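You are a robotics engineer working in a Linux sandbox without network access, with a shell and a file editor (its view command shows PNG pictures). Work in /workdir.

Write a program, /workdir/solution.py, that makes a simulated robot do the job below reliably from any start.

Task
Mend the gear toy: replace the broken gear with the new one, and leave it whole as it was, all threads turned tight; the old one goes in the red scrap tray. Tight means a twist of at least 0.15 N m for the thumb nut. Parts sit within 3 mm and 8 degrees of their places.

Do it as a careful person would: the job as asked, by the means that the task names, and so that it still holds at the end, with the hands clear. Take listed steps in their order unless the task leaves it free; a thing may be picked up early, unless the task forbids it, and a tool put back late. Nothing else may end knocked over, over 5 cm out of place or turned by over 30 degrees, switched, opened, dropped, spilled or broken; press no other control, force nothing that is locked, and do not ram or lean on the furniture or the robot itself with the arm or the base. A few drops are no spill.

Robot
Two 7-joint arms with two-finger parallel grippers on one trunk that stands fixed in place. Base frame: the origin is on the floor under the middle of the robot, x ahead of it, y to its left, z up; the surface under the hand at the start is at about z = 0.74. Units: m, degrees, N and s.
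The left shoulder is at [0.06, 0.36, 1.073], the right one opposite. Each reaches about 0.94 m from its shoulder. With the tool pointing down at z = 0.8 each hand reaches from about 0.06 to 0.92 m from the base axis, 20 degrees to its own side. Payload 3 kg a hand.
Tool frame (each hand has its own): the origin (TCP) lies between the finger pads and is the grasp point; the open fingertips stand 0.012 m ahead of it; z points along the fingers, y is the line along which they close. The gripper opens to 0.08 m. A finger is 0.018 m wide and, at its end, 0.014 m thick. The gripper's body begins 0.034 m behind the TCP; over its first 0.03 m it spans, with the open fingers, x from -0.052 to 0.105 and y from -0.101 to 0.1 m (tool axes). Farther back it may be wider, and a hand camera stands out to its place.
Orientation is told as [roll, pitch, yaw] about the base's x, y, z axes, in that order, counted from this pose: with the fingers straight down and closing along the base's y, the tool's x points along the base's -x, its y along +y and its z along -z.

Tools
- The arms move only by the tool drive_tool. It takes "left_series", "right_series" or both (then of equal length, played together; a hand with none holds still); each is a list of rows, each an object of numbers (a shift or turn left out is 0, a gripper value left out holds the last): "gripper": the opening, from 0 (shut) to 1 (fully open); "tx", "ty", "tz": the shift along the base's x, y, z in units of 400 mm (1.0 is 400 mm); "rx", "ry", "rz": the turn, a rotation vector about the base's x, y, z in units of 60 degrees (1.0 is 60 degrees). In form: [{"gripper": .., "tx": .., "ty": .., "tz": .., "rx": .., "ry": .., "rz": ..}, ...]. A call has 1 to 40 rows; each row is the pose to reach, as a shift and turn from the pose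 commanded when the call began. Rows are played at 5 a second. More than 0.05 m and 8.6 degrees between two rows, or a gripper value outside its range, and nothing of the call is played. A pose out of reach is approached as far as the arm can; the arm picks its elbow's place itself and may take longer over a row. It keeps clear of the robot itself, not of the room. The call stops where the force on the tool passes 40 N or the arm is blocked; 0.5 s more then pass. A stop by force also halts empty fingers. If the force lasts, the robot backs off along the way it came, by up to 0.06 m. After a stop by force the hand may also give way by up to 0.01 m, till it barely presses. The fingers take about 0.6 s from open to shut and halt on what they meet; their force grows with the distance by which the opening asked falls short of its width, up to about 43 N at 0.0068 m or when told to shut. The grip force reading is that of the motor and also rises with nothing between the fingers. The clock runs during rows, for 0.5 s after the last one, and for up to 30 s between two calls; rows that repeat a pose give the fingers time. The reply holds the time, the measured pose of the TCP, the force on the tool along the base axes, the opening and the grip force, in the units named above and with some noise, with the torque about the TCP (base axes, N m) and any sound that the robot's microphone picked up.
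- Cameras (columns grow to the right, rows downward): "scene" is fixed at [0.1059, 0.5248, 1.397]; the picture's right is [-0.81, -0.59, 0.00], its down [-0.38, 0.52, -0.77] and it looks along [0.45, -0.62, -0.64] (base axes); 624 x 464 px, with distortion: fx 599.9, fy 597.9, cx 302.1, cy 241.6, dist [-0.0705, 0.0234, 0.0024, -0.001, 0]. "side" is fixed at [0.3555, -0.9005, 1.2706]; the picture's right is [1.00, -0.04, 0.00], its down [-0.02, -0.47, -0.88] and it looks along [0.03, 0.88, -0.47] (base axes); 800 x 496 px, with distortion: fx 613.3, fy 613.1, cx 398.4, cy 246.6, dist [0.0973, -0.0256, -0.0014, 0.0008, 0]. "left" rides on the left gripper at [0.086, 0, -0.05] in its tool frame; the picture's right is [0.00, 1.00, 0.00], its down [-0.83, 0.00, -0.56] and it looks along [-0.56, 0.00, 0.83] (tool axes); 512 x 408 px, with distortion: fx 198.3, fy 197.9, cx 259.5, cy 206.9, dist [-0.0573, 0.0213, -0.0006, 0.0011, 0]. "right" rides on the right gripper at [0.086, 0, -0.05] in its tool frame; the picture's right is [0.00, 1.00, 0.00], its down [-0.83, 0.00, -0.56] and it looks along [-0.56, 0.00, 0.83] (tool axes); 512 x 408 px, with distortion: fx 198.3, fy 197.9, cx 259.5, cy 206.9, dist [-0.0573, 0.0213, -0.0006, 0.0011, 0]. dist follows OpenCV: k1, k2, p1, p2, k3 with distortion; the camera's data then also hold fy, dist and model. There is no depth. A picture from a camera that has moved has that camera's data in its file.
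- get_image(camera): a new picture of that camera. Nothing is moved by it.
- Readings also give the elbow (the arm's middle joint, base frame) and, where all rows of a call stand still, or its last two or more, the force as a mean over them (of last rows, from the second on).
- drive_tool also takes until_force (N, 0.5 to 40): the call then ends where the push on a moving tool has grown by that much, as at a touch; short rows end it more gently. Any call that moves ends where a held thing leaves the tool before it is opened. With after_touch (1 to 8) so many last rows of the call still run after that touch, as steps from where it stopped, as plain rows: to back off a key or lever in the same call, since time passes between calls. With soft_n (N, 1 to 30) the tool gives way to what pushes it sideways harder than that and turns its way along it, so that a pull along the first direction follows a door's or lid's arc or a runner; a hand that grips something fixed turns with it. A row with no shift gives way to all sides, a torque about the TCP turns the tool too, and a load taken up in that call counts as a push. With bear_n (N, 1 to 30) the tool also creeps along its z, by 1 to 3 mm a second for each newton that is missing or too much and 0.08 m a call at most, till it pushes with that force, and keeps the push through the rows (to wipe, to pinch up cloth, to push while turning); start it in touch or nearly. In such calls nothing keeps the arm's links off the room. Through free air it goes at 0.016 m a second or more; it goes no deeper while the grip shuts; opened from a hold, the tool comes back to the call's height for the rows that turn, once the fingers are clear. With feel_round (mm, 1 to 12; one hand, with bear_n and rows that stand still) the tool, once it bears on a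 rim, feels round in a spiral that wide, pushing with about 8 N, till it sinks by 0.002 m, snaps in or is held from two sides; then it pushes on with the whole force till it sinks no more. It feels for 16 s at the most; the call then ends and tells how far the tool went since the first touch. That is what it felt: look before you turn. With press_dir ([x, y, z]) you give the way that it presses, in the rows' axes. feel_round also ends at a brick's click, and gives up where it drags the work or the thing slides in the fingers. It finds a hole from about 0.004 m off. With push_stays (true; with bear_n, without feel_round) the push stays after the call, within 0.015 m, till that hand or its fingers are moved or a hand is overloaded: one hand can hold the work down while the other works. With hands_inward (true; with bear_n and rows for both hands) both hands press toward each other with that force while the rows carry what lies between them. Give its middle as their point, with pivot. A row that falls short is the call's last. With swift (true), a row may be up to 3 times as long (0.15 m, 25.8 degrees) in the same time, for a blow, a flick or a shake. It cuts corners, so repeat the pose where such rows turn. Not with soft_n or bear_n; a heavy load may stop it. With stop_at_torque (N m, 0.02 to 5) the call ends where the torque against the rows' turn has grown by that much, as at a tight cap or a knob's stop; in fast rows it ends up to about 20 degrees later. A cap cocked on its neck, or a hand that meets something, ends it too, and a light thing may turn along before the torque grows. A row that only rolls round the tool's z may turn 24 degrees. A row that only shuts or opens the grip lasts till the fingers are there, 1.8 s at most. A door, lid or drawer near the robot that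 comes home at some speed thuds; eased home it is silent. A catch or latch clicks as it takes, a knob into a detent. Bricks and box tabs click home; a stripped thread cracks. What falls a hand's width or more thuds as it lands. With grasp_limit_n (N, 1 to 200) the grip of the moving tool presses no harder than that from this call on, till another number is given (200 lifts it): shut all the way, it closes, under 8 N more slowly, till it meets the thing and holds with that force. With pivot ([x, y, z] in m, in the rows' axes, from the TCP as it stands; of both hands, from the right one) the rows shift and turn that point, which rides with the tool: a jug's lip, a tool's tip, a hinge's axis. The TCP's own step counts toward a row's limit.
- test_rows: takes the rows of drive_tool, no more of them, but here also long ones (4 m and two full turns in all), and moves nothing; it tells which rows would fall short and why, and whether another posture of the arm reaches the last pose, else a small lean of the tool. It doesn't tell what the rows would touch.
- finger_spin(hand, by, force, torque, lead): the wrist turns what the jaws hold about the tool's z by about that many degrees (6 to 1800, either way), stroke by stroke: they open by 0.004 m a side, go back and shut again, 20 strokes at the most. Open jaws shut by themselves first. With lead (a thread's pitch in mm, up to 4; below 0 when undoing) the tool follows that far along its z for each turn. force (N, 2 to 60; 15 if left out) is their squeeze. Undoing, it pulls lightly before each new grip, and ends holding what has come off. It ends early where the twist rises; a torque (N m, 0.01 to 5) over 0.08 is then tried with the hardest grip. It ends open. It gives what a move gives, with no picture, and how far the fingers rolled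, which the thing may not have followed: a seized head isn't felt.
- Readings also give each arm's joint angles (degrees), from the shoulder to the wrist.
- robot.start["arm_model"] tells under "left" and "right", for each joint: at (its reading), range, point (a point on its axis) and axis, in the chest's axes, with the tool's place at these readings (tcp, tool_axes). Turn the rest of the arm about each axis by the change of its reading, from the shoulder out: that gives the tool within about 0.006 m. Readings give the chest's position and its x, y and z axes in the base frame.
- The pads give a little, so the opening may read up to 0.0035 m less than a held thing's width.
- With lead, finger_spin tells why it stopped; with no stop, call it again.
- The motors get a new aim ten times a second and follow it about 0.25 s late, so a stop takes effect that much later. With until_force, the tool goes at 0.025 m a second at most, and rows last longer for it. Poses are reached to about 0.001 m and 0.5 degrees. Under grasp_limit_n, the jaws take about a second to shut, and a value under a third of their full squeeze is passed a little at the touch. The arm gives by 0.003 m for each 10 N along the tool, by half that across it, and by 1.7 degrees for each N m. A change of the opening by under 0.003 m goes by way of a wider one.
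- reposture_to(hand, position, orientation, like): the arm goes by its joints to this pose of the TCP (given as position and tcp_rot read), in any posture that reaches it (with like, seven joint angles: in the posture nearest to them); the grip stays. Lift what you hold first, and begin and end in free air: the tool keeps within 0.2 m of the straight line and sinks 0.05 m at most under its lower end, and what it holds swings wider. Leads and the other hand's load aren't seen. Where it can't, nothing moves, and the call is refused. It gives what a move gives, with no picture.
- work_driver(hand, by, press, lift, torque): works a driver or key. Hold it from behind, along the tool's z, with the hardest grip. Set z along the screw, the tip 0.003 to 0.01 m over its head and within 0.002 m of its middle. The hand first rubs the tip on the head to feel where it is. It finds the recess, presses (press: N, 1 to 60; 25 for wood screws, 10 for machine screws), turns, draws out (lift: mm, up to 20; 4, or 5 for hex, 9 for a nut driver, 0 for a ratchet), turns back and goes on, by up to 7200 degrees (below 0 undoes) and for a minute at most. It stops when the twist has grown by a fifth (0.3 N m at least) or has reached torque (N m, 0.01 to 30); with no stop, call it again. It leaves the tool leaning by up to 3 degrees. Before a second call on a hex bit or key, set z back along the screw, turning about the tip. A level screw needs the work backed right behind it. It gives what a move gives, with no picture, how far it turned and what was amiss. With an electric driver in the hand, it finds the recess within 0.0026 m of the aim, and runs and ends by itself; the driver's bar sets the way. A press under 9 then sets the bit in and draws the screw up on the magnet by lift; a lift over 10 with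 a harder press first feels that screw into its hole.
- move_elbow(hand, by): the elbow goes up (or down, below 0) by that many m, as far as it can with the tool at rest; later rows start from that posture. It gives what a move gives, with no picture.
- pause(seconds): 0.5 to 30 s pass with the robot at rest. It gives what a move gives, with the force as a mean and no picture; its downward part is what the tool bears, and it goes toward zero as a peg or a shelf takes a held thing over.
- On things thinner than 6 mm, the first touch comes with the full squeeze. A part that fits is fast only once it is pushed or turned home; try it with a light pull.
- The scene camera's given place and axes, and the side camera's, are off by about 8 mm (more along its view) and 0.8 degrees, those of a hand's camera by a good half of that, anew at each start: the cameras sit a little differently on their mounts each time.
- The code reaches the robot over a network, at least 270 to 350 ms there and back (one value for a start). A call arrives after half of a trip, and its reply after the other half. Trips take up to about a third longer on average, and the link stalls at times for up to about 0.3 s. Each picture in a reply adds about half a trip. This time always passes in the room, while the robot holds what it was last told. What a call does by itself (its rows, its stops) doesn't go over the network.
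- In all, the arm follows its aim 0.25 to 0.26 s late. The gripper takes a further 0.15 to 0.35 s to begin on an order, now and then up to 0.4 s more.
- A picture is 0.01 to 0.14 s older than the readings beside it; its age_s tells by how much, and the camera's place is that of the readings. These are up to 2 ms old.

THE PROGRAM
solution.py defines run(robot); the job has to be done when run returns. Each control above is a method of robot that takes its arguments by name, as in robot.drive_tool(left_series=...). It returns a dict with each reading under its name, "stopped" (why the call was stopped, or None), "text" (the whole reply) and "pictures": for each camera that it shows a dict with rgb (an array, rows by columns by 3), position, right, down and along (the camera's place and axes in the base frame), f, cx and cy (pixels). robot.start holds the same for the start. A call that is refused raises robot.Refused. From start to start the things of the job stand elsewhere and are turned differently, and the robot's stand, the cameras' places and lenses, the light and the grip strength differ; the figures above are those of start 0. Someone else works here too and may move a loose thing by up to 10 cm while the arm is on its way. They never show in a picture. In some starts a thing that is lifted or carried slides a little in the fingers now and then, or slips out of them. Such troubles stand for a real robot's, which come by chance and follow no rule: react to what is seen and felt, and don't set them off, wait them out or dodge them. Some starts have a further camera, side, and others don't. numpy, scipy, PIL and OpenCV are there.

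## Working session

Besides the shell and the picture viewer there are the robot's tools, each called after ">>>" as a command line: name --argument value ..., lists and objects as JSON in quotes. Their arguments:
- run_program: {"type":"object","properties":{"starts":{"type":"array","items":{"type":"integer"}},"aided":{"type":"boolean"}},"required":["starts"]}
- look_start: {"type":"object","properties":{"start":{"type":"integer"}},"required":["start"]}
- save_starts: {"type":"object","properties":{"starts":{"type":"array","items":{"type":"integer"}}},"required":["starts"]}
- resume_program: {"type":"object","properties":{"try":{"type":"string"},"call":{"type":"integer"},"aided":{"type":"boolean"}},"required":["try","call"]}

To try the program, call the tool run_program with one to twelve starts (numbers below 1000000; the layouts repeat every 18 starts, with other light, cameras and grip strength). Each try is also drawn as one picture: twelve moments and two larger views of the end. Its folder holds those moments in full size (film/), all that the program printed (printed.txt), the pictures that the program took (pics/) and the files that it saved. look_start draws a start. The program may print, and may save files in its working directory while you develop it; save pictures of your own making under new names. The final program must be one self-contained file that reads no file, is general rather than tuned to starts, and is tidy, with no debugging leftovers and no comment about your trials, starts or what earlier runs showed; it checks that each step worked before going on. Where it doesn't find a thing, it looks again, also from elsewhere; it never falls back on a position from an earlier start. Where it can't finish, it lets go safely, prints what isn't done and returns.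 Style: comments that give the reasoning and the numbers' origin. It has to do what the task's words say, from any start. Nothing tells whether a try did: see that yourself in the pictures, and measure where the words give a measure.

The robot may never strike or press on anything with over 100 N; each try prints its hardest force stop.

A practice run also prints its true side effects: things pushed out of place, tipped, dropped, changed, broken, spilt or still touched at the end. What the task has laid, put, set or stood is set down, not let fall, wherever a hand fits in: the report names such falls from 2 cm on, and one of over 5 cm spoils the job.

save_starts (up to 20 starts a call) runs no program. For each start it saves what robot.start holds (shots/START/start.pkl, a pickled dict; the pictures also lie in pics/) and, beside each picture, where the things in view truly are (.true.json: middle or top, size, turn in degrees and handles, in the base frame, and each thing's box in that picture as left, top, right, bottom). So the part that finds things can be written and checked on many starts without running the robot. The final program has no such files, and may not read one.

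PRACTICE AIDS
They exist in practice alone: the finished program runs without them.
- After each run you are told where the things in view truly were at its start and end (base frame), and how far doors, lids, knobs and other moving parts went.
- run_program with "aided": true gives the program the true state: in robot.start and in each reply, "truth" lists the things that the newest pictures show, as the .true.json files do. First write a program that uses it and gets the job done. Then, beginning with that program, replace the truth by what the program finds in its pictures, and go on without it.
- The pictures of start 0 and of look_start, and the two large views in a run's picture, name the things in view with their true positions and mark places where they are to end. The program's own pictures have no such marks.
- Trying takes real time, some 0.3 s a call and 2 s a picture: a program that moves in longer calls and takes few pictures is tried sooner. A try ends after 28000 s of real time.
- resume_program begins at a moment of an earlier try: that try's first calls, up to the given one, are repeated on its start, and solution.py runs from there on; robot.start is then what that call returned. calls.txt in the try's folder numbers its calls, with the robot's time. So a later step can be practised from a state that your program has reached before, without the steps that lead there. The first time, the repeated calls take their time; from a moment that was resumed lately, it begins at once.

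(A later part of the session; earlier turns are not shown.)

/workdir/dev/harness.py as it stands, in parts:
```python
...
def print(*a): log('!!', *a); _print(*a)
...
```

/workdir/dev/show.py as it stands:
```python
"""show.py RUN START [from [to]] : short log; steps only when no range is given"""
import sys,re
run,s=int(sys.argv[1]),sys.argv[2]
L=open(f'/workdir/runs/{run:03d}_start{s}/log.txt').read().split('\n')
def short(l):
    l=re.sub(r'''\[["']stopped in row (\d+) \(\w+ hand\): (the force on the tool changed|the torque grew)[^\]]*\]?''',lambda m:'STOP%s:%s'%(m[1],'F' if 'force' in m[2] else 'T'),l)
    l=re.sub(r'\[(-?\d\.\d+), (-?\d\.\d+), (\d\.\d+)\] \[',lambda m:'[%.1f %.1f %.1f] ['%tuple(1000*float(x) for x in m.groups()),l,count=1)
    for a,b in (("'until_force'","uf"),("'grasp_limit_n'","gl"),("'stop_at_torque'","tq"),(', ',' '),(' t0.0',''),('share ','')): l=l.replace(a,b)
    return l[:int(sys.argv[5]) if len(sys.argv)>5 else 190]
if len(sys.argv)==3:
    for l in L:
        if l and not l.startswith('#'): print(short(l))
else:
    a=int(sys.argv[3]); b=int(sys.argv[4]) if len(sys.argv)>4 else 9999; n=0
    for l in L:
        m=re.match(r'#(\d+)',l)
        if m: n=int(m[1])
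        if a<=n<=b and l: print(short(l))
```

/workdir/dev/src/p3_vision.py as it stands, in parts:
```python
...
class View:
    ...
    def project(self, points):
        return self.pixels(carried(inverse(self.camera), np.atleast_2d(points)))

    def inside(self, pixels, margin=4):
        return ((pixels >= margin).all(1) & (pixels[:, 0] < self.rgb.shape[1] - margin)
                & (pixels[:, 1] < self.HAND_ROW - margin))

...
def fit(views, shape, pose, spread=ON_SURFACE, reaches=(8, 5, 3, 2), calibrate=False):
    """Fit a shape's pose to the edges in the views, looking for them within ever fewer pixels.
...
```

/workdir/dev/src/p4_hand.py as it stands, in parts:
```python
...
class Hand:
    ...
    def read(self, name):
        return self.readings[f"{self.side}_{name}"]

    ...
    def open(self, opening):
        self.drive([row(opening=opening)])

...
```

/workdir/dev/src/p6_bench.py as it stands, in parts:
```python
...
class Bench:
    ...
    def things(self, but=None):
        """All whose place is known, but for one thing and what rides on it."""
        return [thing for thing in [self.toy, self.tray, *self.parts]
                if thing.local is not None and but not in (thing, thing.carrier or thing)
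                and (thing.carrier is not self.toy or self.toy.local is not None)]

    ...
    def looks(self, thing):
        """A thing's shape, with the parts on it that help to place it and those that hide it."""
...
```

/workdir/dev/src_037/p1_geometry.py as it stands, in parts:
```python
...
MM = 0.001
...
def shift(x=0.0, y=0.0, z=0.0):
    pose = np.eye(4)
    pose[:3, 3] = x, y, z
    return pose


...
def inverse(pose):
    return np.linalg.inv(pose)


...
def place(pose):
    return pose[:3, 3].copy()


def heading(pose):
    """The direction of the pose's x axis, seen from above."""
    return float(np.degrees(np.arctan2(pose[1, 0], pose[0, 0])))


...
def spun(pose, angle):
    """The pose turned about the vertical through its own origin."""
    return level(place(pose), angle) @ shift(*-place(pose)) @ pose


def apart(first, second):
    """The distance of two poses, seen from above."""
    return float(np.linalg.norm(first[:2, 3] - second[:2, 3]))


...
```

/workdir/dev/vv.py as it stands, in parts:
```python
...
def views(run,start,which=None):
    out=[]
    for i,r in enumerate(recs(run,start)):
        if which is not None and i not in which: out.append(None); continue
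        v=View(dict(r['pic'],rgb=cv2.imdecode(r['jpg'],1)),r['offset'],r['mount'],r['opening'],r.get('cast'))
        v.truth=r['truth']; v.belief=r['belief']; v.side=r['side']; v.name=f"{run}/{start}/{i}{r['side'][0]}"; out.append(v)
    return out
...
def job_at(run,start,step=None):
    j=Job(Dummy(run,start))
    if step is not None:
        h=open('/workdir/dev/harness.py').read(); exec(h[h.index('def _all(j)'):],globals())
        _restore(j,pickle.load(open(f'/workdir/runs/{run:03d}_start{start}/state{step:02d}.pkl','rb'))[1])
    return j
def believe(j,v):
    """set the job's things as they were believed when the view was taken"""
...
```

```bash
cd /workdir; python3 dev/show.py 38 15 0 999 150 | cut -c1-165 | sed -n '2,400p' | grep -v pic | sed 's/ j \[.*\] {/ {/; s/ j \[[^]]*\]//' | awk 'NR>14'
```

```text
#189 510s r x1 [475.2 162.6 775.9] [-0.4 -0.8 121.1] w 0.0333 F [-0.04 -0.11 0.02] Tz 0.02  
#190 512s r x4 [475.3 162.3 820.0] [-0.4 -0.8 121.1] w 0.0333 F [0.6 0.7 0.1] Tz 0.03  
   measure broken gear True 0.39 (475.4 162.4 753.0 y-59.0) change (-0.9 -0.2 0.0 y0.0) TRUE [0.478 0.163] y-59.0 t0 z[0.753 0.773]
== 7 fit the new gear call 191 real 36 cpu 5
#192 518s r x16 [493.7 -235.8 818.8] [0.4 -0.1 77.5] w 0.0333 F [-0.7 -0.2 0.3] Tz 0.0  
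   measure new gear True 0.54 (493.8 -236.5 749.0 y2.8) change (-0.0 -1.0 0.0 y0.4) TRUE [0.494 -0.236] y116.0 t0 z[0.749 0.769]
#194 521s r x9 [493.8 -236.0 779.4] [0.0 0.2 77.6] w 0.0333 F [-1.0 -0.5 0.1] Tz 0.0 {uf: 6} 
#195 522s r x2 [494.1 -237.0 774.5] [-0.2 -0.2 78.0] w 0.0333 F [0.4 1.0 0.0] Tz -0.01 {uf: 6} 
#196 523s r x2 [493.0 -236.2 772.2] [-0.1 -0.2 78.0] w 0.0333 F [-0.1 -0.1 0.1] Tz 0.01 {uf: 6} 
#197 525s r x2 [493.9 -236.7 772.0] [0.1 0.2 77.5] w 0.0333 F [0.5 0.0 -0.4] Tz 0.01 {uf: 6} 
#198 527s r x2 [493.9 -236.7 771.5] [0.1 0.2 77.5] w 0.0175 F [0.12 0.08 -0.09] Tz -0.01 {gl: 25} 
#199 528s r x5 [493.8 -237.1 787.0] [0.1 0.2 77.5] w 0.0175 F [-0.2 0.0 -0.8] Tz -0.01 {uf: 3} 
#200 532s r x13 [381.5 -88.6 828.5] [0.1 0.2 98.1] w 0.0175 F [0.0 -0.7 0.8] Tz 0.0  
   hold new gear 0.71 in tool [-0.2 -0.1 21.9] was [-0.2  0.  22.5] turned [ 0.   0.3 -0.2] (381.6 -88.4 806.6 y23.6 t0.3) TRUE [0.382 -0.088] y136.0 
   measure toy True 0.80 (380.2 -89.1 749.0 y-89.0) change (0.2 -0.1 0.0 y0.0) TRUE [0.381 -0.089] y-89.0 t0 z[0.749 0.805]
   measure crank gear False 0.00 (379.5 -47.2 768.0 y-74.0) change (-0.0 0.0 0.0 y-0.0) TRUE [0.38 -0.047] y-74.0 t0 z[0.768 0.808]
   measure flower gear True 0.56 (380.8 -131.0 768.0 y-73.8) change (-0.2 -0.2 0.0 y0.2) TRUE [0.381 -0.131] y-74.0 t0 z[0.768 0.808]
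#202 534s r x2 [380.0 -89.3 824.4] [0.1 0.2 98.1] w 0.0175 F [-0.3 0.9 -0.3] Tz 0.01  
#203 536s r x4 [379.8 -89.6 814.4] [0.1 -0.5 98.1] w 0.0175 F [0.0 -0.6 -0.2] Tz -0.03 {uf: 6} 
#204 537s r x3 [379.4 -89.4 808.1] [0.1 0.2 97.6] w 0.0175 F [-0.1 -0.5 -0.1] Tz 0.0 {uf: 6} 
#205 538s r x2 [380.6 -88.8 806.6] [0.4 -0.1 98.1] w 0.0175 F [0.0 0.1 0.0] Tz -0.01 {uf: 6} 
#206 540s r x2 [379.6 -89.5 805.4] [-0.3 -0.1 98.2] w 0.0175 F [0.6 -0.1 -0.7] Tz -0.01 {uf: 6} 
#207 543s r x11 [380.3 -89.4 789.8] [-0.3 -0.1 98.1] w 0.0175 F [1.9 -0.3 -0.4] Tz 0.01 {uf: 6} STOP10:F
#208 544s r x1 [380.3 -89.4 789.7] [-0.3 -0.1 98.1] w 0.0333 F [0.13 0.03 -0.34] Tz 0.0  
#209 546s r x4 [380.0 -88.8 834.5] [-0.3 -0.1 98.1] w 0.0333 F [0.2 0.4 -0.4] Tz -0.01  
   measure toy True 0.78 (380.4 -89.1 749.0 y-89.1) change (-0.1 0.2 0.0 y-0.1) TRUE [0.381 -0.089] y-89.0 t0 z[0.749 0.805]
== 8 put the cover back call 210 real 71 cpu 7
#211 550s r x15 [328.4 171.9 807.7] [0.1 0.1 90.9] w 0.0702 F [0.1 0.1 1.0] Tz -0.01  
   measure cover True 0.43 (328.9 174.0 749.0 y-88.8) change (-0.0 0.1 0.0 y0.0) TRUE [0.329 0.174] y-89.0 t0 z[0.749 0.76]
#213 553s r x9 [329.0 175.1 769.6] [0.1 0.0 91.4] w 0.0702 F [-0.6 -0.2 -1.1] Tz -0.03 {uf: 6} 
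#214 554s r x2 [329.2 173.4 765.7] [0.1 0.0 91.4] w 0.0702 F [0.7 -0.8 -0.2] Tz -0.02 {uf: 6} 
#215 556s r x2 [328.3 173.9 762.8] [0.1 0.0 90.9] w 0.0702 F [0.4 -0.5 -0.2] Tz -0.02 {uf: 6} 
#216 557s r x2 [329.6 174.1 762.0] [-0.2 -0.4 91.4] w 0.0702 F [0.1 -0.3 -0.3] Tz 0.0 {uf: 6} 
#217 559s r x2 [329.5 174.0 761.8] [-0.2 -0.4 91.4] w 0.0535 F [0.22 0.1 0.07] Tz -0.04 {gl: 25} 
#218 561s r x5 [329.3 174.1 777.2] [-0.2 -0.3 91.4] w 0.0535 F [0.2 1.0 0.4] Tz 0.02 {uf: 3} 
#219 565s r x17 [460.2 -86.9 847.4] [-0.3 -0.1 91.0] w 0.0535 F [0.3 -0.2 -0.6] Tz 0.0  
   hold cover 0.00 in tool [ 0.1  0.  12.8] was [ 0.1  0.  12.8] turned [0. 0. 0.] (460.3 -87.0 834.6 y-89.2 t0.3) TRUE [0.46 -0.087] y-89.0 t0 z[0.83
   measure toy True 0.71 (380.9 -89.1 749.0 y-89.1) change (0.1 0.4 0.0 y-0.1) TRUE [0.381 -0.089] y-89.0 t0 z[0.749 0.805]
#221 567s r x3 [382.8 -89.8 841.9] [-0.2 -0.5 91.0] w 0.0535 F [0.4 -0.3 -0.2] Tz 0.01  
#222 569s r x4 [379.5 -88.7 829.5] [-0.3 -0.5 91.0] w 0.0535 F [-1.0 -0.1 -0.8] Tz 0.0 {uf: 6} 
#223 570s r x2 [380.9 -89.7 826.2] [0.0 -0.1 91.0] w 0.0535 F [-0.5 0.0 -0.3] Tz 0.0 {uf: 6} 
#224 571s r x2 [380.8 -89.8 822.7] [-0.3 -0.5 91.0] w 0.0535 F [0.5 1.2 0.0] Tz 0.0 {uf: 6} 
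#225 573s r x2 [380.5 -88.3 822.6] [-0.3 -0.5 91.0] w 0.0535 F [0.9 -0.7 -0.4] Tz 0.02 {uf: 6} 
#226 576s r x13 [380.8 -88.0 802.8] [-0.3 -0.5 91.0] w 0.0538 F [-0.2 0.3 0.5] Tz -0.02 {uf: 5} STOP12:F
#227 577s r x1 [380.0 -87.5 802.6] [-0.3 -0.5 91.0] w 0.0694 F [0.24 0.09 0.01] Tz 0.0  
#228 579s r x4 [380.5 -88.6 849.3] [-0.3 -0.5 91.0] w 0.0694 F [-0.1 0.4 0.2] Tz -0.01  
   measure toy True 0.90 (380.3 -88.9 749.0 y-89.0) change (-0.2 -0.5 0.0 y0.1) TRUE [0.381 -0.089] y-89.0 t0 z[0.749 0.805]
== 9 screw a thumb nut tight call 229 real 99 cpu 8
#230 585s r x15 [284.3 27.5 813.3] [0.2 0.1 -14.0] w 0.0405 F [-0.6 0.5 -0.8] Tz 0.01  
   measure thumb nut True 0.69 (285.2 26.2 749.0 y-149.3) change (-0.3 0.2 0.0 y-0.0) TRUE [0.285 0.026] y-90.0 t0 z[0.749 0.763]
#232 588s r x8 [286.0 25.2 779.4] [0.2 0.1 -14.5] w 0.0405 F [-1.0 0.2 0.5] Tz 0.02 {uf: 6} 
#233 589s r x3 [283.9 26.3 773.0] [-0.5 -0.2 -14.0] w 0.0405 F [-0.5 0.4 0.6] Tz 0.01 {uf: 6} 
#234 590s r x2 [285.5 26.5 771.2] [0.2 0.1 -14.5] w 0.0405 F [0.6 0.1 0.1] Tz -0.04 {uf: 6} 
#235 592s r x2 [285.0 26.0 770.0] [0.2 0.1 -14.5] w 0.0405 F [-0.6 0.4 -0.2] Tz 0.01 {uf: 6} 
#236 593s r x2 [285.0 26.0 770.0] [0.2 0.1 -14.0] w 0.0245 F [0.1 0.0 -0.12] Tz 0.0 {gl: 25} 
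#237 595s r x5 [285.2 26.0 785.6] [0.2 0.1 -14.0] w 0.0245 F [-0.1 0.6 0.3] Tz 0.04 {uf: 3} 
#238 599s r x16 [379.0 -5.1 850.3] [0.0 0.2 105.7] w 0.0245 F [-0.9 0.4 -0.2] Tz 0.02  
   hold thumb nut 0.65 in tool [-0.3  0.  20.7] was [-0.2  0.  21. ] turned [ 0.  -0.4 -0. ] (378.9 -4.9 829.6 y-29.6 t0.4) TRUE [0.379 -0.005] y30.0 
   measure toy True 0.87 (380.6 -89.7 749.0 y-88.9) change (0.7 0.3 0.0 y0.2) TRUE [0.381 -0.089] y-89.0 t0 z[0.749 0.805]
#240 601s r x2 [380.1 -5.7 845.9] [0.1 0.2 106.7] w 0.0245 F [-0.2 -0.3 -0.2] Tz 0.01  
#241 603s r x4 [379.1 -5.9 836.2] [0.5 0.5 106.7] w 0.0245 F [-0.2 0.5 0.1] Tz 0.02 {uf: 6} 
#242 604s r x3 [378.4 -5.5 830.3] [0.5 0.5 106.2] w 0.0245 F [0.1 0.1 -0.6] Tz -0.02 {uf: 6} 
#243 605s r x2 [378.9 -6.3 828.2] [-0.3 0.6 106.2] w 0.0245 F [0.3 0.2 0.5] Tz 0.0 {uf: 6} 
#244 607s r x2 [379.9 -5.4 827.2] [0.0 0.2 106.7] w 0.0245 F [-0.2 -0.5 0.7] Tz 0.0 {uf: 6} 
#245 608s r x7 [379.2 -5.5 825.0] [0.0 0.2 106.7] w 0.0245 F [0.2 0.5 0.2] Tz 0.01 {uf: 3} STOP3:F
#246 615s r x5 [378.9 -6.5 820.3] [0.0 0.0 106.3] w 0.0245 F [-0.19 -0.4 7.08] Tz 0.0 {'bear_n': 8 'feel_round': 2.5} ['the right tool w
#247 616s r x4 [378.9 -6.5 820.3] [0.0 0.0 106.3] w 0.0245 F [0.0 -0.4 0.5] Tz -0.05 {uf: 3} STOP2:F
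#248 619s r x7 [380.2 -6.3 820.1] [-0.2 -0.3 -125.5] w 0.0333 F [-0.4 0.7 -1.7] Tz -0.02  
#249 620s r x2 [377.7 -5.7 821.4] [0.3 0.2 -126.5] w 0.0333 F [-0.6 -0.6 0.2] Tz 0.01 {uf: 6} 
#250 621s r x2 [379.0 -5.5 821.4] [-0.3 0.2 -126.0] w 0.0333 F [-1.0 0.1 0.4] Tz -0.03 {uf: 6} 
#251 626s r x14 [379.5 -5.1 820.8] [-0.1 0.0 -48.2] w 0.0249 F [1.3 2.5 0.2] Tz 0.0 {gl: 12 tq: 0.07} 
#252 630s r x14 [378.9 -5.6 821.5] [0.1 0.2 -125.5] w 0.0327 F [0.3 0.3 1.1] Tz -0.04  
#253 634s r x14 [379.2 -6.3 820.4] [-0.2 -0.1 -48.3] w 0.0255 F [2.2 -2.0 0.5] Tz 0.0 {gl: 12 tq: 0.07} 
#254 638s r x14 [380.2 -5.6 820.2] [0.0 0.2 -125.5] w 0.0333 F [0.1 0.0 0.0] Tz 0.0  
#255 643s r x14 [378.9 -5.2 819.5] [-0.2 0.0 -47.5] w 0.0245 F [-0.5 0.4 -0.1] Tz -0.02 {gl: 12 tq: 0.07} 
#256 647s r x13 [379.1 -5.7 819.7] [0.1 0.3 -125.4] w 0.0328 F [0.3 -0.3 0.1] Tz -0.04  
#257 651s r x14 [380.2 -5.6 818.9] [-0.1 0.0 -48.0] w 0.0243 F [-0.2 -0.1 -0.6] Tz -0.05 {gl: 12 tq: 0.07} 
#258 655s r x13 [380.1 -6.5 818.5] [-0.2 0.2 -125.5] w 0.0328 F [-0.5 -0.6 -0.6] Tz -0.05  
#259 656s r x2 [378.0 -4.9 818.5] [0.2 0.2 -126.5] w 0.0328 F [-0.2 -0.7 -0.9] Tz 0.02 {uf: 6} 
#260 657s r x2 [379.2 -5.9 818.5] [-0.3 -0.2 -126.0] w 0.0328 F [0.0 -0.2 -0.4] Tz 0.0 {uf: 6} 
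#261 662s r x14 [380.3 -5.8 817.6] [-0.2 -0.4 -48.5] w 0.0252 F [-1.1 -0.8 3.5] Tz 0.05 {gl: 12 tq: 0.07} 
#262 666s r x14 [379.1 -6.0 817.8] [-0.1 -0.2 -125.5] w 0.0332 F [-0.3 0.5 -1.1] Tz -0.01  
#263 670s r x14 [379.0 -6.1 817.2] [-0.2 -0.5 -47.9] w 0.0251 F [1.3 -1.6 -0.2] Tz -0.02 {gl: 12 tq: 0.07} 
#264 674s r x13 [379.0 -4.6 816.8] [-0.1 -0.4 -125.7] w 0.0327 F [-0.4 0.2 0.3] Tz 0.0  
#265 678s r x14 [380.0 -5.5 816.0] [-0.2 -0.4 -48.0] w 0.0248 F [1.2 0.2 -0.5] Tz -0.02 {gl: 12 tq: 0.07} 
#266 682s r x13 [378.9 -5.4 815.7] [0.1 -0.2 -125.6] w 0.0328 F [-0.8 0.2 0.5] Tz -0.01  
#267 686s r x14 [380.0 -6.2 815.3] [-0.1 -0.5 8.9] w 0.0248 F [-0.9 1.4 0.0] Tz 0.06 {gl: 12 tq: 0.07} STOP12:T
#268 688s r x1 [380.0 -6.2 815.3] [-0.2 -0.5 8.9] w 0.0328 F [0.0 0.17 -0.01] Tz 0.03  
#269 690s r x9 [379.3 -5.1 815.1] [0.2 0.0 115.9] w 0.0328 F [0.0 0.1 0.6] Tz -0.01  
#270 691s r x2 [378.3 -6.6 813.9] [-0.2 -0.3 115.9] w 0.0328 F [0.0 0.2 0.0] Tz -0.02 {uf: 6} 
#271 692s r x2 [378.9 -5.6 810.5] [0.0 0.4 116.4] w 0.0328 F [0.4 -0.5 0.0] Tz 0.0 {uf: 6} 
#272 694s r x2 [378.9 -5.6 810.7] [0.0 0.4 116.4] w 0.025 F [-0.07 0.12 0.56] Tz 0.04 {gl: 200} 
#273 696s r x2 [379.0 -5.5 810.6] [0.0 0.4 116.4] w 0.025 F [-3.7 -6.2 13.6] Tz 0.0  
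#274 698s r x24 [379.4 -5.3 810.5] [-0.1 0.5 103.0] w 0.025 F [-0.9 -0.2 0.2] Tz -0.16 {tq: 0.24} STOP5:T
#275 700s r x1 [379.3 -5.3 810.6] [-0.1 0.5 103.3] w 0.0331 F [-0.25 -0.14 -0.04] Tz 0.02  
#276 701s r x2 [378.8 -5.3 814.7] [-0.1 0.0 103.4] w 0.0331 F [-0.4 -0.1 -0.1] Tz -0.02  
#277 703s r x4 [379.5 -6.3 860.4] [-0.1 0.0 103.4] w 0.0331 F [-0.1 0.1 -0.2] Tz 0.03  
== 10 screw a thumb nut tight call 277 real 266 cpu 10
#278 709s r x22 [405.6 -601.2 929.0] [0.2 0.0 20.5] w 0.0331 F [0.2 -0.1 -0.1] Tz 0.0  
#279 717s l x34 [284.7 -184.4 817.0] [0.0 0.0 0.5] w 0.0407 F [-0.5 0.3 -0.1] Tz 0.02  
   measure thumb nut True 0.63 (285.4 -184.2 749.0 y-119.4) change (0.1 0.4 0.0 y-0.0) TRUE [0.285 -0.184] y23.0 t0 z[0.749 0.763]
#281 720s l x9 [286.0 -184.2 777.0] [0.0 0.0 0.5] w 0.0407 F [0.3 0.1 -0.6] Tz 0.02 {uf: 6} 
#282 721s l x2 [285.4 -183.7 774.0] [0.0 0.0 0.5] w 0.0407 F [0.1 0.0 -0.3] Tz -0.02 {uf: 6} 
#283 722s l x2 [285.3 -185.2 769.6] [0.0 0.0 0.5] w 0.0407 F [0.0 -0.3 0.0] Tz 0.0 {uf: 6} 
#284 724s l x2 [285.3 -185.2 769.5] [0.0 0.0 0.5] w 0.0407 F [0.3 -0.9 0.5] Tz 0.0 {uf: 6} 
#285 726s l x2 [285.3 -184.1 769.9] [0.0 0.0 0.9] w 0.0245 F [0.25 0.05 -0.12] Tz 0.03 {gl: 25} 
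#286 727s l x5 [285.2 -184.0 786.1] [0.0 0.0 0.9] w 0.0245 F [0.3 -0.6 -0.7] Tz -0.02 {uf: 3} 
#287 731s l x15 [382.0 -169.7 850.5] [0.0 0.1 -88.5] w 0.0245 F [0.0 0.2 -0.4] Tz 0.01  
   hold thumb nut 0.81 in tool [-0.4  0.1 20.7] was [-0.1  0.  20.9] turned [-0.  -0.3 -0. ] (382.1 -170.0 829.8 y151.2 t0.2) TRUE [0.382 -0.17] y-67.
   measure toy True 0.89 (380.5 -89.9 749.0 y-89.4) change (0.2 -0.1 0.0 y-0.5) TRUE [0.38 -0.09] y-89.0 t0 z[0.749 0.805]
#289 734s l x2 [381.5 -175.3 845.3] [-0.1 0.1 -89.0] w 0.0245 F [0.5 0.1 -0.7] Tz -0.01  
#290 736s l x3 [381.1 -174.2 836.2] [0.2 0.4 -89.4] w 0.0245 F [-0.6 0.5 0.5] Tz 0.0 {uf: 6} 
#291 738s l x3 [381.1 -174.1 831.4] [-0.1 0.1 -88.9] w 0.0245 F [0.8 0.5 -0.3] Tz 0.0 {uf: 6} 
#292 739s l x2 [382.2 -173.8 827.7] [-0.2 0.6 -89.3] w 0.0245 F [-0.3 -1.0 0.0] Tz 0.0 {uf: 6} 
#293 740s l x2 [380.7 -173.7 828.0] [0.2 0.2 -89.3] w 0.0245 F [0.4 0.4 0.2] Tz -0.01 {uf: 6} 
#294 742s l x7 [381.3 -174.3 820.4] [0.2 0.3 -89.3] w 0.0244 F [0.0 0.3 0.0] Tz -0.02 {uf: 3} STOP6:F
#295 745s l x7 [381.5 -174.0 820.9] [0.0 0.5 37.9] w 0.0327 F [-0.3 0.3 -0.8] Tz -0.04  
#296 746s l x2 [381.4 -174.1 820.8] [0.2 0.0 36.4] w 0.0327 F [-0.1 -1.0 0.0] Tz -0.03 {uf: 6} 
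#297 747s l x2 [381.1 -174.1 821.4] [0.2 0.0 36.9] w 0.0327 F [-0.3 -0.1 0.2] Tz -0.04 {uf: 6} 
#298 751s l x14 [381.3 -174.1 820.5] [-0.3 -0.1 115.1] w 0.0246 F [0.0 0.1 -0.6] Tz 0.0 {gl: 12 tq: 0.07} 
#299 755s l x13 [381.3 -173.5 820.9] [0.0 -0.3 37.4] w 0.0328 F [0.9 0.0 -0.3] Tz 0.01  
#300 760s l x14 [381.2 -173.7 820.4] [-0.3 -0.2 114.8] w 0.0254 F [0.2 1.2 0.0] Tz -0.01 {gl: 12 tq: 0.07} 
#301 764s l x14 [380.9 -173.8 820.3] [-0.2 0.1 37.6] w 0.0334 F [-0.3 0.0 0.8] Tz -0.02  
#302 768s l x14 [381.1 -173.4 819.6] [0.0 -0.2 115.1] w 0.0252 F [-1.3 -2.0 -0.1] Tz 0.01 {gl: 12 tq: 0.07} 
#303 773s l x13 [380.7 -174.1 819.3] [-0.1 0.1 37.4] w 0.0332 F [0.1 -0.1 0.1] Tz -0.01  
#304 777s l x14 [380.8 -174.3 818.6] [-0.1 -0.2 114.9] w 0.0249 F [-1.4 -2.8 0.5] Tz 0.01 {gl: 12 tq: 0.07} 
#305 781s l x14 [381.2 -173.7 817.9] [0.0 0.0 38.0] w 0.0325 F [0.3 0.7 0.6] Tz -0.03  
#306 785s l x14 [380.9 -174.3 817.5] [-0.2 -0.1 115.2] w 0.0252 F [-0.5 -2.9 0.4] Tz 0.02 {gl: 12 tq: 0.07} 
#307 789s l x13 [381.7 -173.7 818.6] [0.0 0.0 37.6] w 0.0331 F [0.3 -0.6 -0.1] Tz -0.05  
#308 793s l x14 [380.9 -173.8 817.5] [-0.2 -0.1 114.9] w 0.0249 F [-0.7 1.0 2.4] Tz -0.02 {gl: 12 tq: 0.07} 
#309 797s l x14 [380.7 -174.3 817.5] [-0.1 0.1 37.7] w 0.033 F [-0.8 -0.5 -0.2] Tz -0.02  
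#310 801s l x14 [380.5 -174.0 816.8] [-0.1 -0.2 115.0] w 0.0246 F [-0.7 -2.7 1.5] Tz -0.03 {gl: 12 tq: 0.07} 
#311 805s l x13 [381.6 -174.3 816.3] [-0.1 -0.2 37.6] w 0.0327 F [0.0 0.6 -0.1] Tz 0.01  
#312 809s l x14 [380.9 -174.7 815.6] [-0.2 0.2 179.6] w 0.0246 F [0.0 -0.2 0.0] Tz -0.07 {gl: 12 tq: 0.07} STOP12:T
#313 810s l x1 [380.9 -174.8 815.6] [-0.2 0.1 179.8] w 0.0328 F [-0.13 -0.02 0.27] Tz -0.01  
#314 813s l x9 [381.0 -174.0 816.3] [0.0 -0.1 -64.4] w 0.0328 F [0.1 0.2 0.1] Tz 0.0  
#315 814s l x2 [381.6 -174.6 813.2] [0.0 -0.1 -64.4] w 0.0328 F [-0.5 0.2 0.2] Tz -0.01 {uf: 6} 
#316 816s l x2 [381.7 -173.1 810.2] [-0.2 0.3 -64.5] w 0.0328 F [0.1 -0.1 0.8] Tz 0.01 {uf: 6} 
#317 817s l x2 [381.6 -173.3 810.4] [0.0 -0.1 -64.4] w 0.0328 F [0.1 -0.5 0.1] Tz 0.01 {uf: 6} 
#318 818s l x2 [380.9 -174.0 810.2] [0.0 -0.2 -64.4] w 0.0247 F [-0.57 -1.15 -0.1] Tz 0.04 {gl: 200} 
#319 820s l x2 [380.9 -174.0 810.2] [0.1 -0.3 -64.4] w 0.0247 F [-3.9 3.9 10.5] Tz 0.07  
#320 823s l x24 [381.2 -174.0 810.0] [0.3 -0.2 -80.3] w 0.0248 F [1.0 0.0 0.7] Tz -0.07 {tq: 0.24} STOP6:T
#321 824s l x1 [381.1 -174.0 810.0] [0.3 -0.2 -80.2] w 0.0326 F [-0.34 0.27 -0.07] Tz 0.02  
#322 825s l x2 [381.5 -173.1 815.4] [-0.1 0.2 -80.2] w 0.0326 F [-0.3 0.3 -0.4] Tz -0.01  
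#323 827s l x4 [380.7 -172.8 860.6] [-0.1 0.2 -80.2] w 0.0326 F [-0.2 0.6 -0.5] Tz 0.02  
== 11 push the crank home call 323 real 434 cpu 11
#324 832s l x18 [496.7 -36.1 813.4] [0.1 -0.3 -164.1] w 0.0376 F [-0.3 -0.6 0.1] Tz -0.02  
   measure crank True 0.77 (496.9 -35.9 749.0 y-163.2) change (-0.4 0.4 0.0 y0.7) TRUE [0.486 -0.039] y-163.0 t0 z[0.749 0.793]
#326 835s l x9 [497.8 -36.2 775.9] [-0.2 0.1 -163.1] w 0.0376 F [0.5 0.2 1.1] Tz 0.0 {uf: 6} 
#327 836s l x2 [496.2 -36.3 772.1] [-0.2 0.1 -163.1] w 0.0376 F [0.4 0.5 -0.5] Tz -0.01 {uf: 6} 
#328 837s l x2 [497.3 -35.5 768.2] [0.5 0.0 -163.1] w 0.0376 F [-0.3 -0.5 -0.2] Tz -0.03 {uf: 6} 
#329 839s l x2 [497.3 -35.6 768.2] [0.1 -0.3 -163.1] w 0.0376 F [0.2 0.5 -1.0] Tz 0.02 {uf: 6} 
#330 841s l x2 [496.9 -35.9 769.0] [-0.1 0.1 -163.6] w 0.0214 F [0.04 -0.01 0.17] Tz 0.01 {gl: 25} 
#331 842s l x5 [496.6 -36.8 784.0] [-0.1 0.1 -163.5] w 0.0214 F [-0.3 -0.3 0.1] Tz -0.03 {uf: 3} 
#332 846s l x15 [380.8 -47.9 852.3] [0.2 0.0 -74.2] w 0.0214 F [-0.8 -0.8 0.2] Tz 0.0  
   hold crank 0.60 in tool [-0.3 -0.  19.6] was [ 0.  0. 20.] turned [-0. -1. -0.] (380.9 -48.1 832.7 y-73.8 t1.2) TRUE [0.384 -0.058] y-73.0 t0 z[0.8
   measure toy True 0.65 (381.0 -91.9 749.0 y-89.6) change (2.0 0.4 0.0 y-0.2) TRUE [0.381 -0.09] y-90.0 t0 z[0.749 0.805]
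#334 849s l x2 [381.0 -47.8 852.2] [0.2 0.0 -73.7] w 0.0215 F [-0.15 -0.21 -0.24] Tz 0.02 {gl: 200} 
#335 850s l x2 [380.8 -49.7 847.6] [-0.4 0.8 -74.3] w 0.0215 F [0.2 -0.3 -0.4] Tz 0.0  
#336 852s l x4 [379.3 -50.2 837.3] [0.0 1.1 -74.7] w 0.0215 F [-0.3 0.8 -0.9] Tz 0.01 {uf: 6} 
#337 853s l x2 [380.7 -50.2 833.2] [-0.3 1.5 -74.2] w 0.0215 F [-0.3 -0.2 -0.8] Tz 0.02 {uf: 6} 
#338 854s l x2 [381.0 -50.6 829.4] [0.0 1.1 -74.2] w 0.0215 F [-0.3 -0.5 0.8] Tz 0.0 {uf: 6} 
#339 856s l x2 [381.1 -50.6 829.4] [0.0 1.1 -74.2] w 0.0215 F [-0.2 -0.7 1.6] Tz 0.01 {uf: 6} 
#340 858s l x10 [380.7 -49.0 817.0] [-0.1 1.2 -74.2] w 0.0215 F [-2.8 5.0 10.5] Tz 0.0 {uf: 18} ['heard: snap']
#341 860s l x7 [380.6 -48.9 817.0] [0.0 1.1 -74.2] w 0.0215 F [-0.8 -0.3 0.3] Tz 0.0 {uf: 2} STOP3:F
#342 862s l x6 [380.9 -49.1 817.0] [0.0 1.1 -74.2] w 0.0216 F [0.1 0.7 1.9] Tz 0.0 {uf: 18} STOP6:F
#343 863s l x1 [380.9 -49.2 817.0] [0.0 1.1 -74.2] w 0.0375 F [0.05 0.32 -0.02] Tz -0.03  
#344 865s l x4 [381.7 -49.5 862.0] [0.0 1.1 -74.2] w 0.0375 F [0.7 -0.9 0.1] Tz 0.0  
   measure toy True 0.59 (381.0 -91.8 749.0 y-89.6) change (-0.2 0.0 0.0 y-0.0) TRUE [0.381 -0.091] y-90.0 t0 z[0.749 0.805]
== 12 push the flower wheel home call 345 real 472 cpu 12
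#346 869s l x11 [422.2 149.5 928.5] [0.1 0.2 -52.3] w 0.0375 F [0.2 -0.1 -0.5] Tz -0.02  
#347 873s r x16 [465.1 -334.3 834.1] [0.0 0.0 60.3] w 0.0362 F [-0.5 -0.8 0.7] Tz -0.02  
   measure flower wheel True 0.93 (465.5 -335.0 749.0 y-74.7) change (-0.2 0.4 0.0 y0.1) TRUE [0.466 -0.337] y-75.0 t0 z[0.749 0.787]
#349 876s r x9 [465.3 -335.8 801.6] [0.0 0.0 60.3] w 0.0362 F [-0.5 -0.3 0.1] Tz 0.01 {uf: 6} 
#350 878s r x3 [464.5 -335.4 793.3] [0.0 0.0 60.3] w 0.0362 F [-0.5 -0.3 0.8] Tz -0.01 {uf: 6} 
#351 879s r x2 [466.4 -334.9 791.6] [0.0 0.0 60.3] w 0.0362 F [-0.3 0.1 -0.5] Tz -0.04 {uf: 6} 
#352 880s r x2 [466.3 -334.9 791.5] [0.0 0.0 60.3] w 0.0362 F [0.8 -1.1 -0.4] Tz -0.03 {uf: 6} 
#353 882s r x2 [465.7 -335.4 790.8] [0.0 0.0 60.3] w 0.0198 F [-0.08 0.1 0.22] Tz 0.0 {gl: 25} 
#354 884s r x5 [465.8 -335.4 806.1] [0.0 0.0 60.3] w 0.0198 F [0.6 0.3 -0.3] Tz -0.01 {uf: 3} 
#355 886s l x7 [474.0 289.0 932.2] [-0.2 0.2 -32.3] w 0.0375 F [-0.1 0.0 0.4] Tz 0.0  
#356 890s r x14 [380.1 -133.6 875.5] [-0.2 0.1 60.2] w 0.0194 F [0.2 -0.4 0.4] Tz 0.03  
   hold flower wheel 0.71 in tool [ 0.4 -0.1 43.9] was [-0.3  0.  41.8] turned [-0.  -0.3  0.6] (380.1 -134.1 831.6 y-75.4 t0.3) TRUE [0.381 -0.135] y
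   measure toy True 0.87 (381.2 -90.1 749.0 y-90.0) change (-1.7 0.2 0.0 y-0.4) TRUE [0.381 -0.091] y-90.0 t0 z[0.749 0.805]
#358 891s r x2 [380.0 -133.6 875.3] [-0.2 0.1 60.2] w 0.0192 F [-0.07 0.16 -0.15] Tz -0.02 {gl: 200} 
#359 893s r x2 [382.1 -131.1 871.6] [0.2 0.1 60.7] w 0.0192 F [-0.5 -0.4 0.1] Tz 0.02  
#360 894s r x3 [381.6 -132.2 861.8] [-0.1 0.2 60.3] w 0.0192 F [-0.3 0.2 -0.3] Tz 0.0 {uf: 6} 
#361 895s r x2 [381.5 -131.7 856.5] [0.0 0.2 60.8] w 0.0192 F [-0.8 -0.2 -0.3] Tz 0.01 {uf: 6} 
#362 896s r x2 [382.1 -131.2 854.1] [0.0 0.7 60.3] w 0.0192 F [-0.6 0.4 -0.4] Tz 0.0 {uf: 6} 
#363 898s r x2 [381.4 -131.6 853.8] [0.0 0.2 60.3] w 0.0192 F [0.8 0.0 0.7] Tz 0.01 {uf: 6} 
#364 900s r x10 [382.1 -130.5 841.8] [-0.1 0.1 60.3] w 0.0192 F [-2.5 -1.4 16.2] Tz -0.06 {uf: 18} ['heard: snap']
#365 902s r x7 [381.8 -131.3 841.8] [-0.1 0.0 60.3] w 0.0192 F [-0.2 -0.4 0.8] Tz -0.01 {uf: 2} STOP5:F
#366 904s r x6 [382.0 -130.7 841.9] [-0.2 -0.2 60.3] w 0.0192 F [-0.6 -0.9 1.2] Tz 0.0 {uf: 18} STOP6:F
#367 906s r x1 [382.0 -130.6 841.9] [-0.2 -0.1 60.3] w 0.0364 F [0.36 -0.25 0.26] Tz 0.01  
#368 907s r x4 [381.4 -131.2 886.5] [-0.2 -0.1 60.3] w 0.0364 F [0.2 0.1 0.2] Tz 0.04  
   measure toy True 0.94 (381.3 -90.5 749.0 y-90.0) change (0.4 0.1 0.0 y0.0) TRUE [0.381 -0.091] y-90.0 t0 z[0.749 0.805]
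== 13 look the toy over call 369 real 522 cpu 13
#370 909s l x3 [472.8 287.9 980.7] [-0.2 0.2 -32.3] w 0.0375 F [-0.3 -0.2 -0.6] Tz 0.01  
#371 911s r x4 [382.8 -131.3 981.0] [-0.2 -0.2 60.3] w 0.0364 F [0.4 -0.4 0.0] Tz 0.03  
!! DONE 911.0 real 525 cpu 13
```

View /workdir/runs/038_start15/film.png

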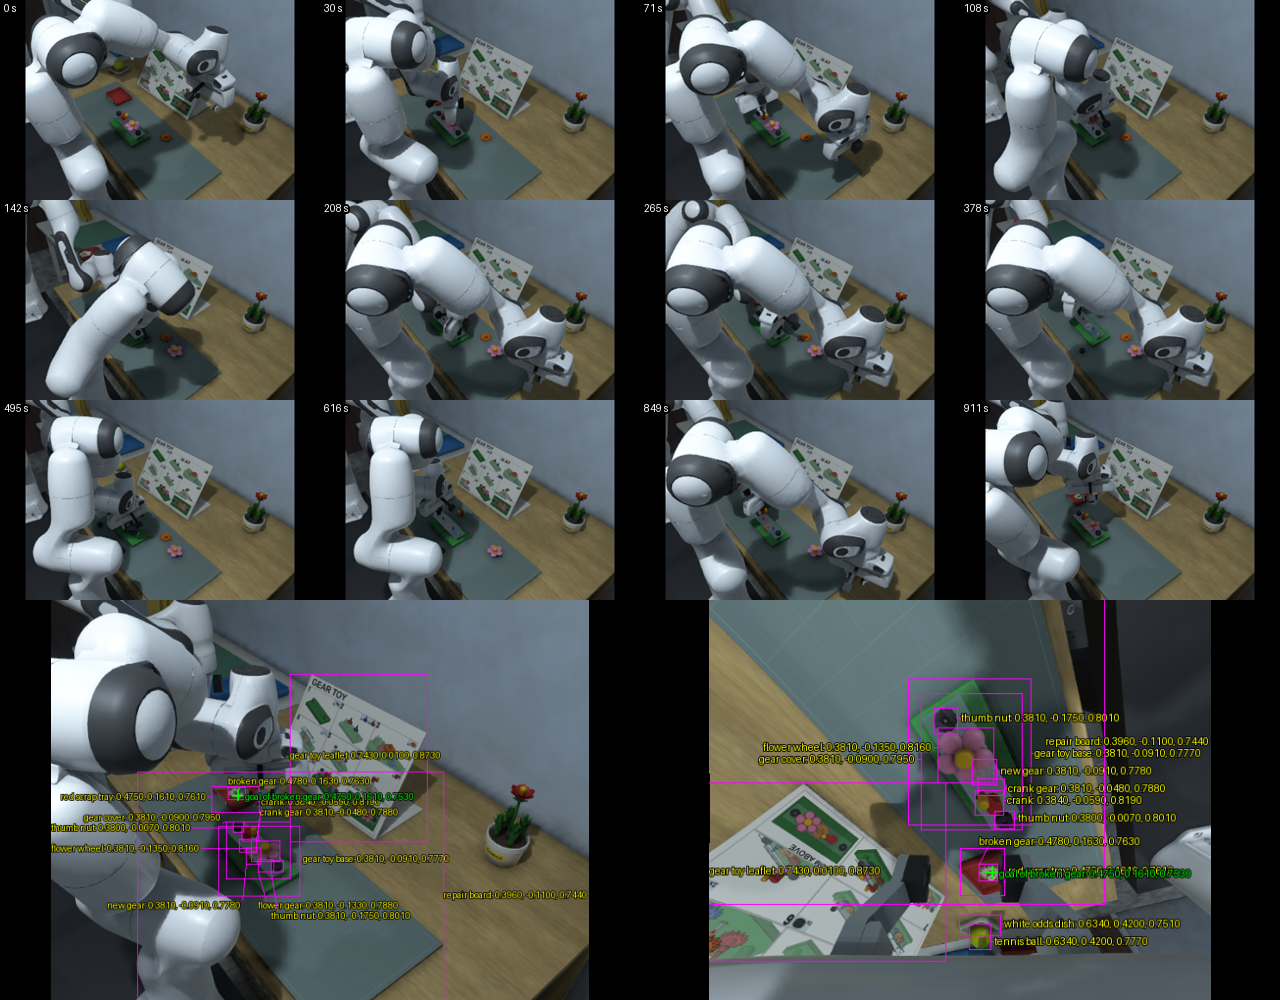

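```bash
cd /workdir; cat > dev/t9.py <<'E'
exec(open('/workdir/dev/vv.py').read())
rng=np.random.default_rng(0)
import collections
res=collections.defaultdict(list)
def fit2(v,shape,pose,spread):
    for k in range(4):
        p,sh=fit([v],shape,pose,spread)
        d=apart(p,pose); pose=p
        if d<2.5*MM: return p,sh,k
    return p,0,k
for run,s,rg in ((37,15,range(8,28)),(38,15,range(0,25))):
    vs=views(run,s); j=job_at(run,s)
    for i in rg:
        if i>=len(vs): break
        v=vs[i]
        believe(j,v)
        for t in j.things():
            if t.carrier is not None and t.carrier is not j.tray: continue
            px=v.project(place(t.pose))
            d=np.linalg.norm(place(v.tool)-place(t.pose))
            if not v.inside(px)[0] or d>0.13: continue
            spread=(30,30,0,0,0,30 if t.period else 0)
            ref,sh=fit([v],j.looks(t),t.pose,spread)
            if sh<0.25: continue
            res[t.name,'ref'].append(sh)
            for k in range(12):
                a=rng.uniform(0,6.3); r=rng.uniform(3,30)*MM
                p,sh,n=fit2(v,j.looks(t),spun(shift(r*np.cos(a),r*np.sin(a))@ref,rng.normal()*5),spread)
                kind='good' if apart(p,ref)<1.0*MM else 'near' if apart(p,ref)<3*MM else 'bad'
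                res[t.name,kind].append(sh)
                if kind!='good' and sh>0.25: print(v.name,t.name,'%.2f'%sh,n,np.round(place(inverse(ref)@p)/MM,1),round(heading(inverse(ref)@p),1),'ref %.2f'%res[t.name,'ref'][-1])
for k in sorted(res): print(k,len(res[k]),np.round(np.percentile(res[k],[0,10,50,90,100]),2))
E
time python3 dev/t9.py
```

```text
38/15/3r flower wheel 0.35 1 [ 2.5 -4.6  0. ] -13.9 ref 0.82
38/15/13l crank 0.27 2 [ 4.4 -0.5  0. ] -22.4 ref 0.77
('broken gear', 'bad') 24 [0.03 0.04 0.08 0.2  0.21]
('broken gear', 'ref') 2 [0.39 0.39 0.39 0.39 0.39]
('cover', 'bad') 12 [0.   0.01 0.01 0.01 0.01]
('cover', 'good') 12 [0.4  0.4  0.41 0.43 0.43]
('cover', 'ref') 2 [0.4  0.41 0.41 0.42 0.43]
('crank', 'bad') 14 [0.   0.   0.03 0.22 0.27]
('crank', 'good') 10 [0.3  0.37 0.7  0.77 0.77]
('crank', 'ref') 2 [0.7  0.71 0.73 0.76 0.77]
('flower wheel', 'bad') 26 [0.01 0.02 0.06 0.21 0.35]
('flower wheel', 'good') 10 [0.8  0.8  0.93 0.93 0.93]
('flower wheel', 'ref') 3 [0.82 0.84 0.93 0.93 0.93]
('new gear', 'bad') 9 [0.05 0.08 0.1  0.18 0.23]
('new gear', 'good') 3 [0.55 0.55 0.55 0.56 0.56]
('new gear', 'ref') 1 [0.54 0.54 0.54 0.54 0.54]
('scrap tray', 'bad') 29 [0.   0.01 0.03 0.19 0.24]
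('scrap tray', 'good') 19 [0.   0.7  0.73 0.76 0.79]
('scrap tray', 'ref') 4 [0.69 0.69 0.72 0.79 0.81]
('thumb nut', 'bad') 38 [0.   0.02 0.1  0.14 0.15]
('thumb nut', 'good') 10 [0.   0.36 0.64 0.71 0.76]
('thumb nut', 'ref') 4 [0.47 0.52 0.66 0.68 0.69]
('toy', 'bad') 76 [0.   0.   0.03 0.08 0.23]
('toy', 'good') 55 [0.   0.6  0.85 0.95 0.95]
('toy', 'near') 1 [0. 0. 0. 0. 0.]
('toy', 'ref') 11 [0.59 0.65 0.82 0.9  0.95]
real	0m25.601s
user	0m25.164s
sys	0m0.472s
```

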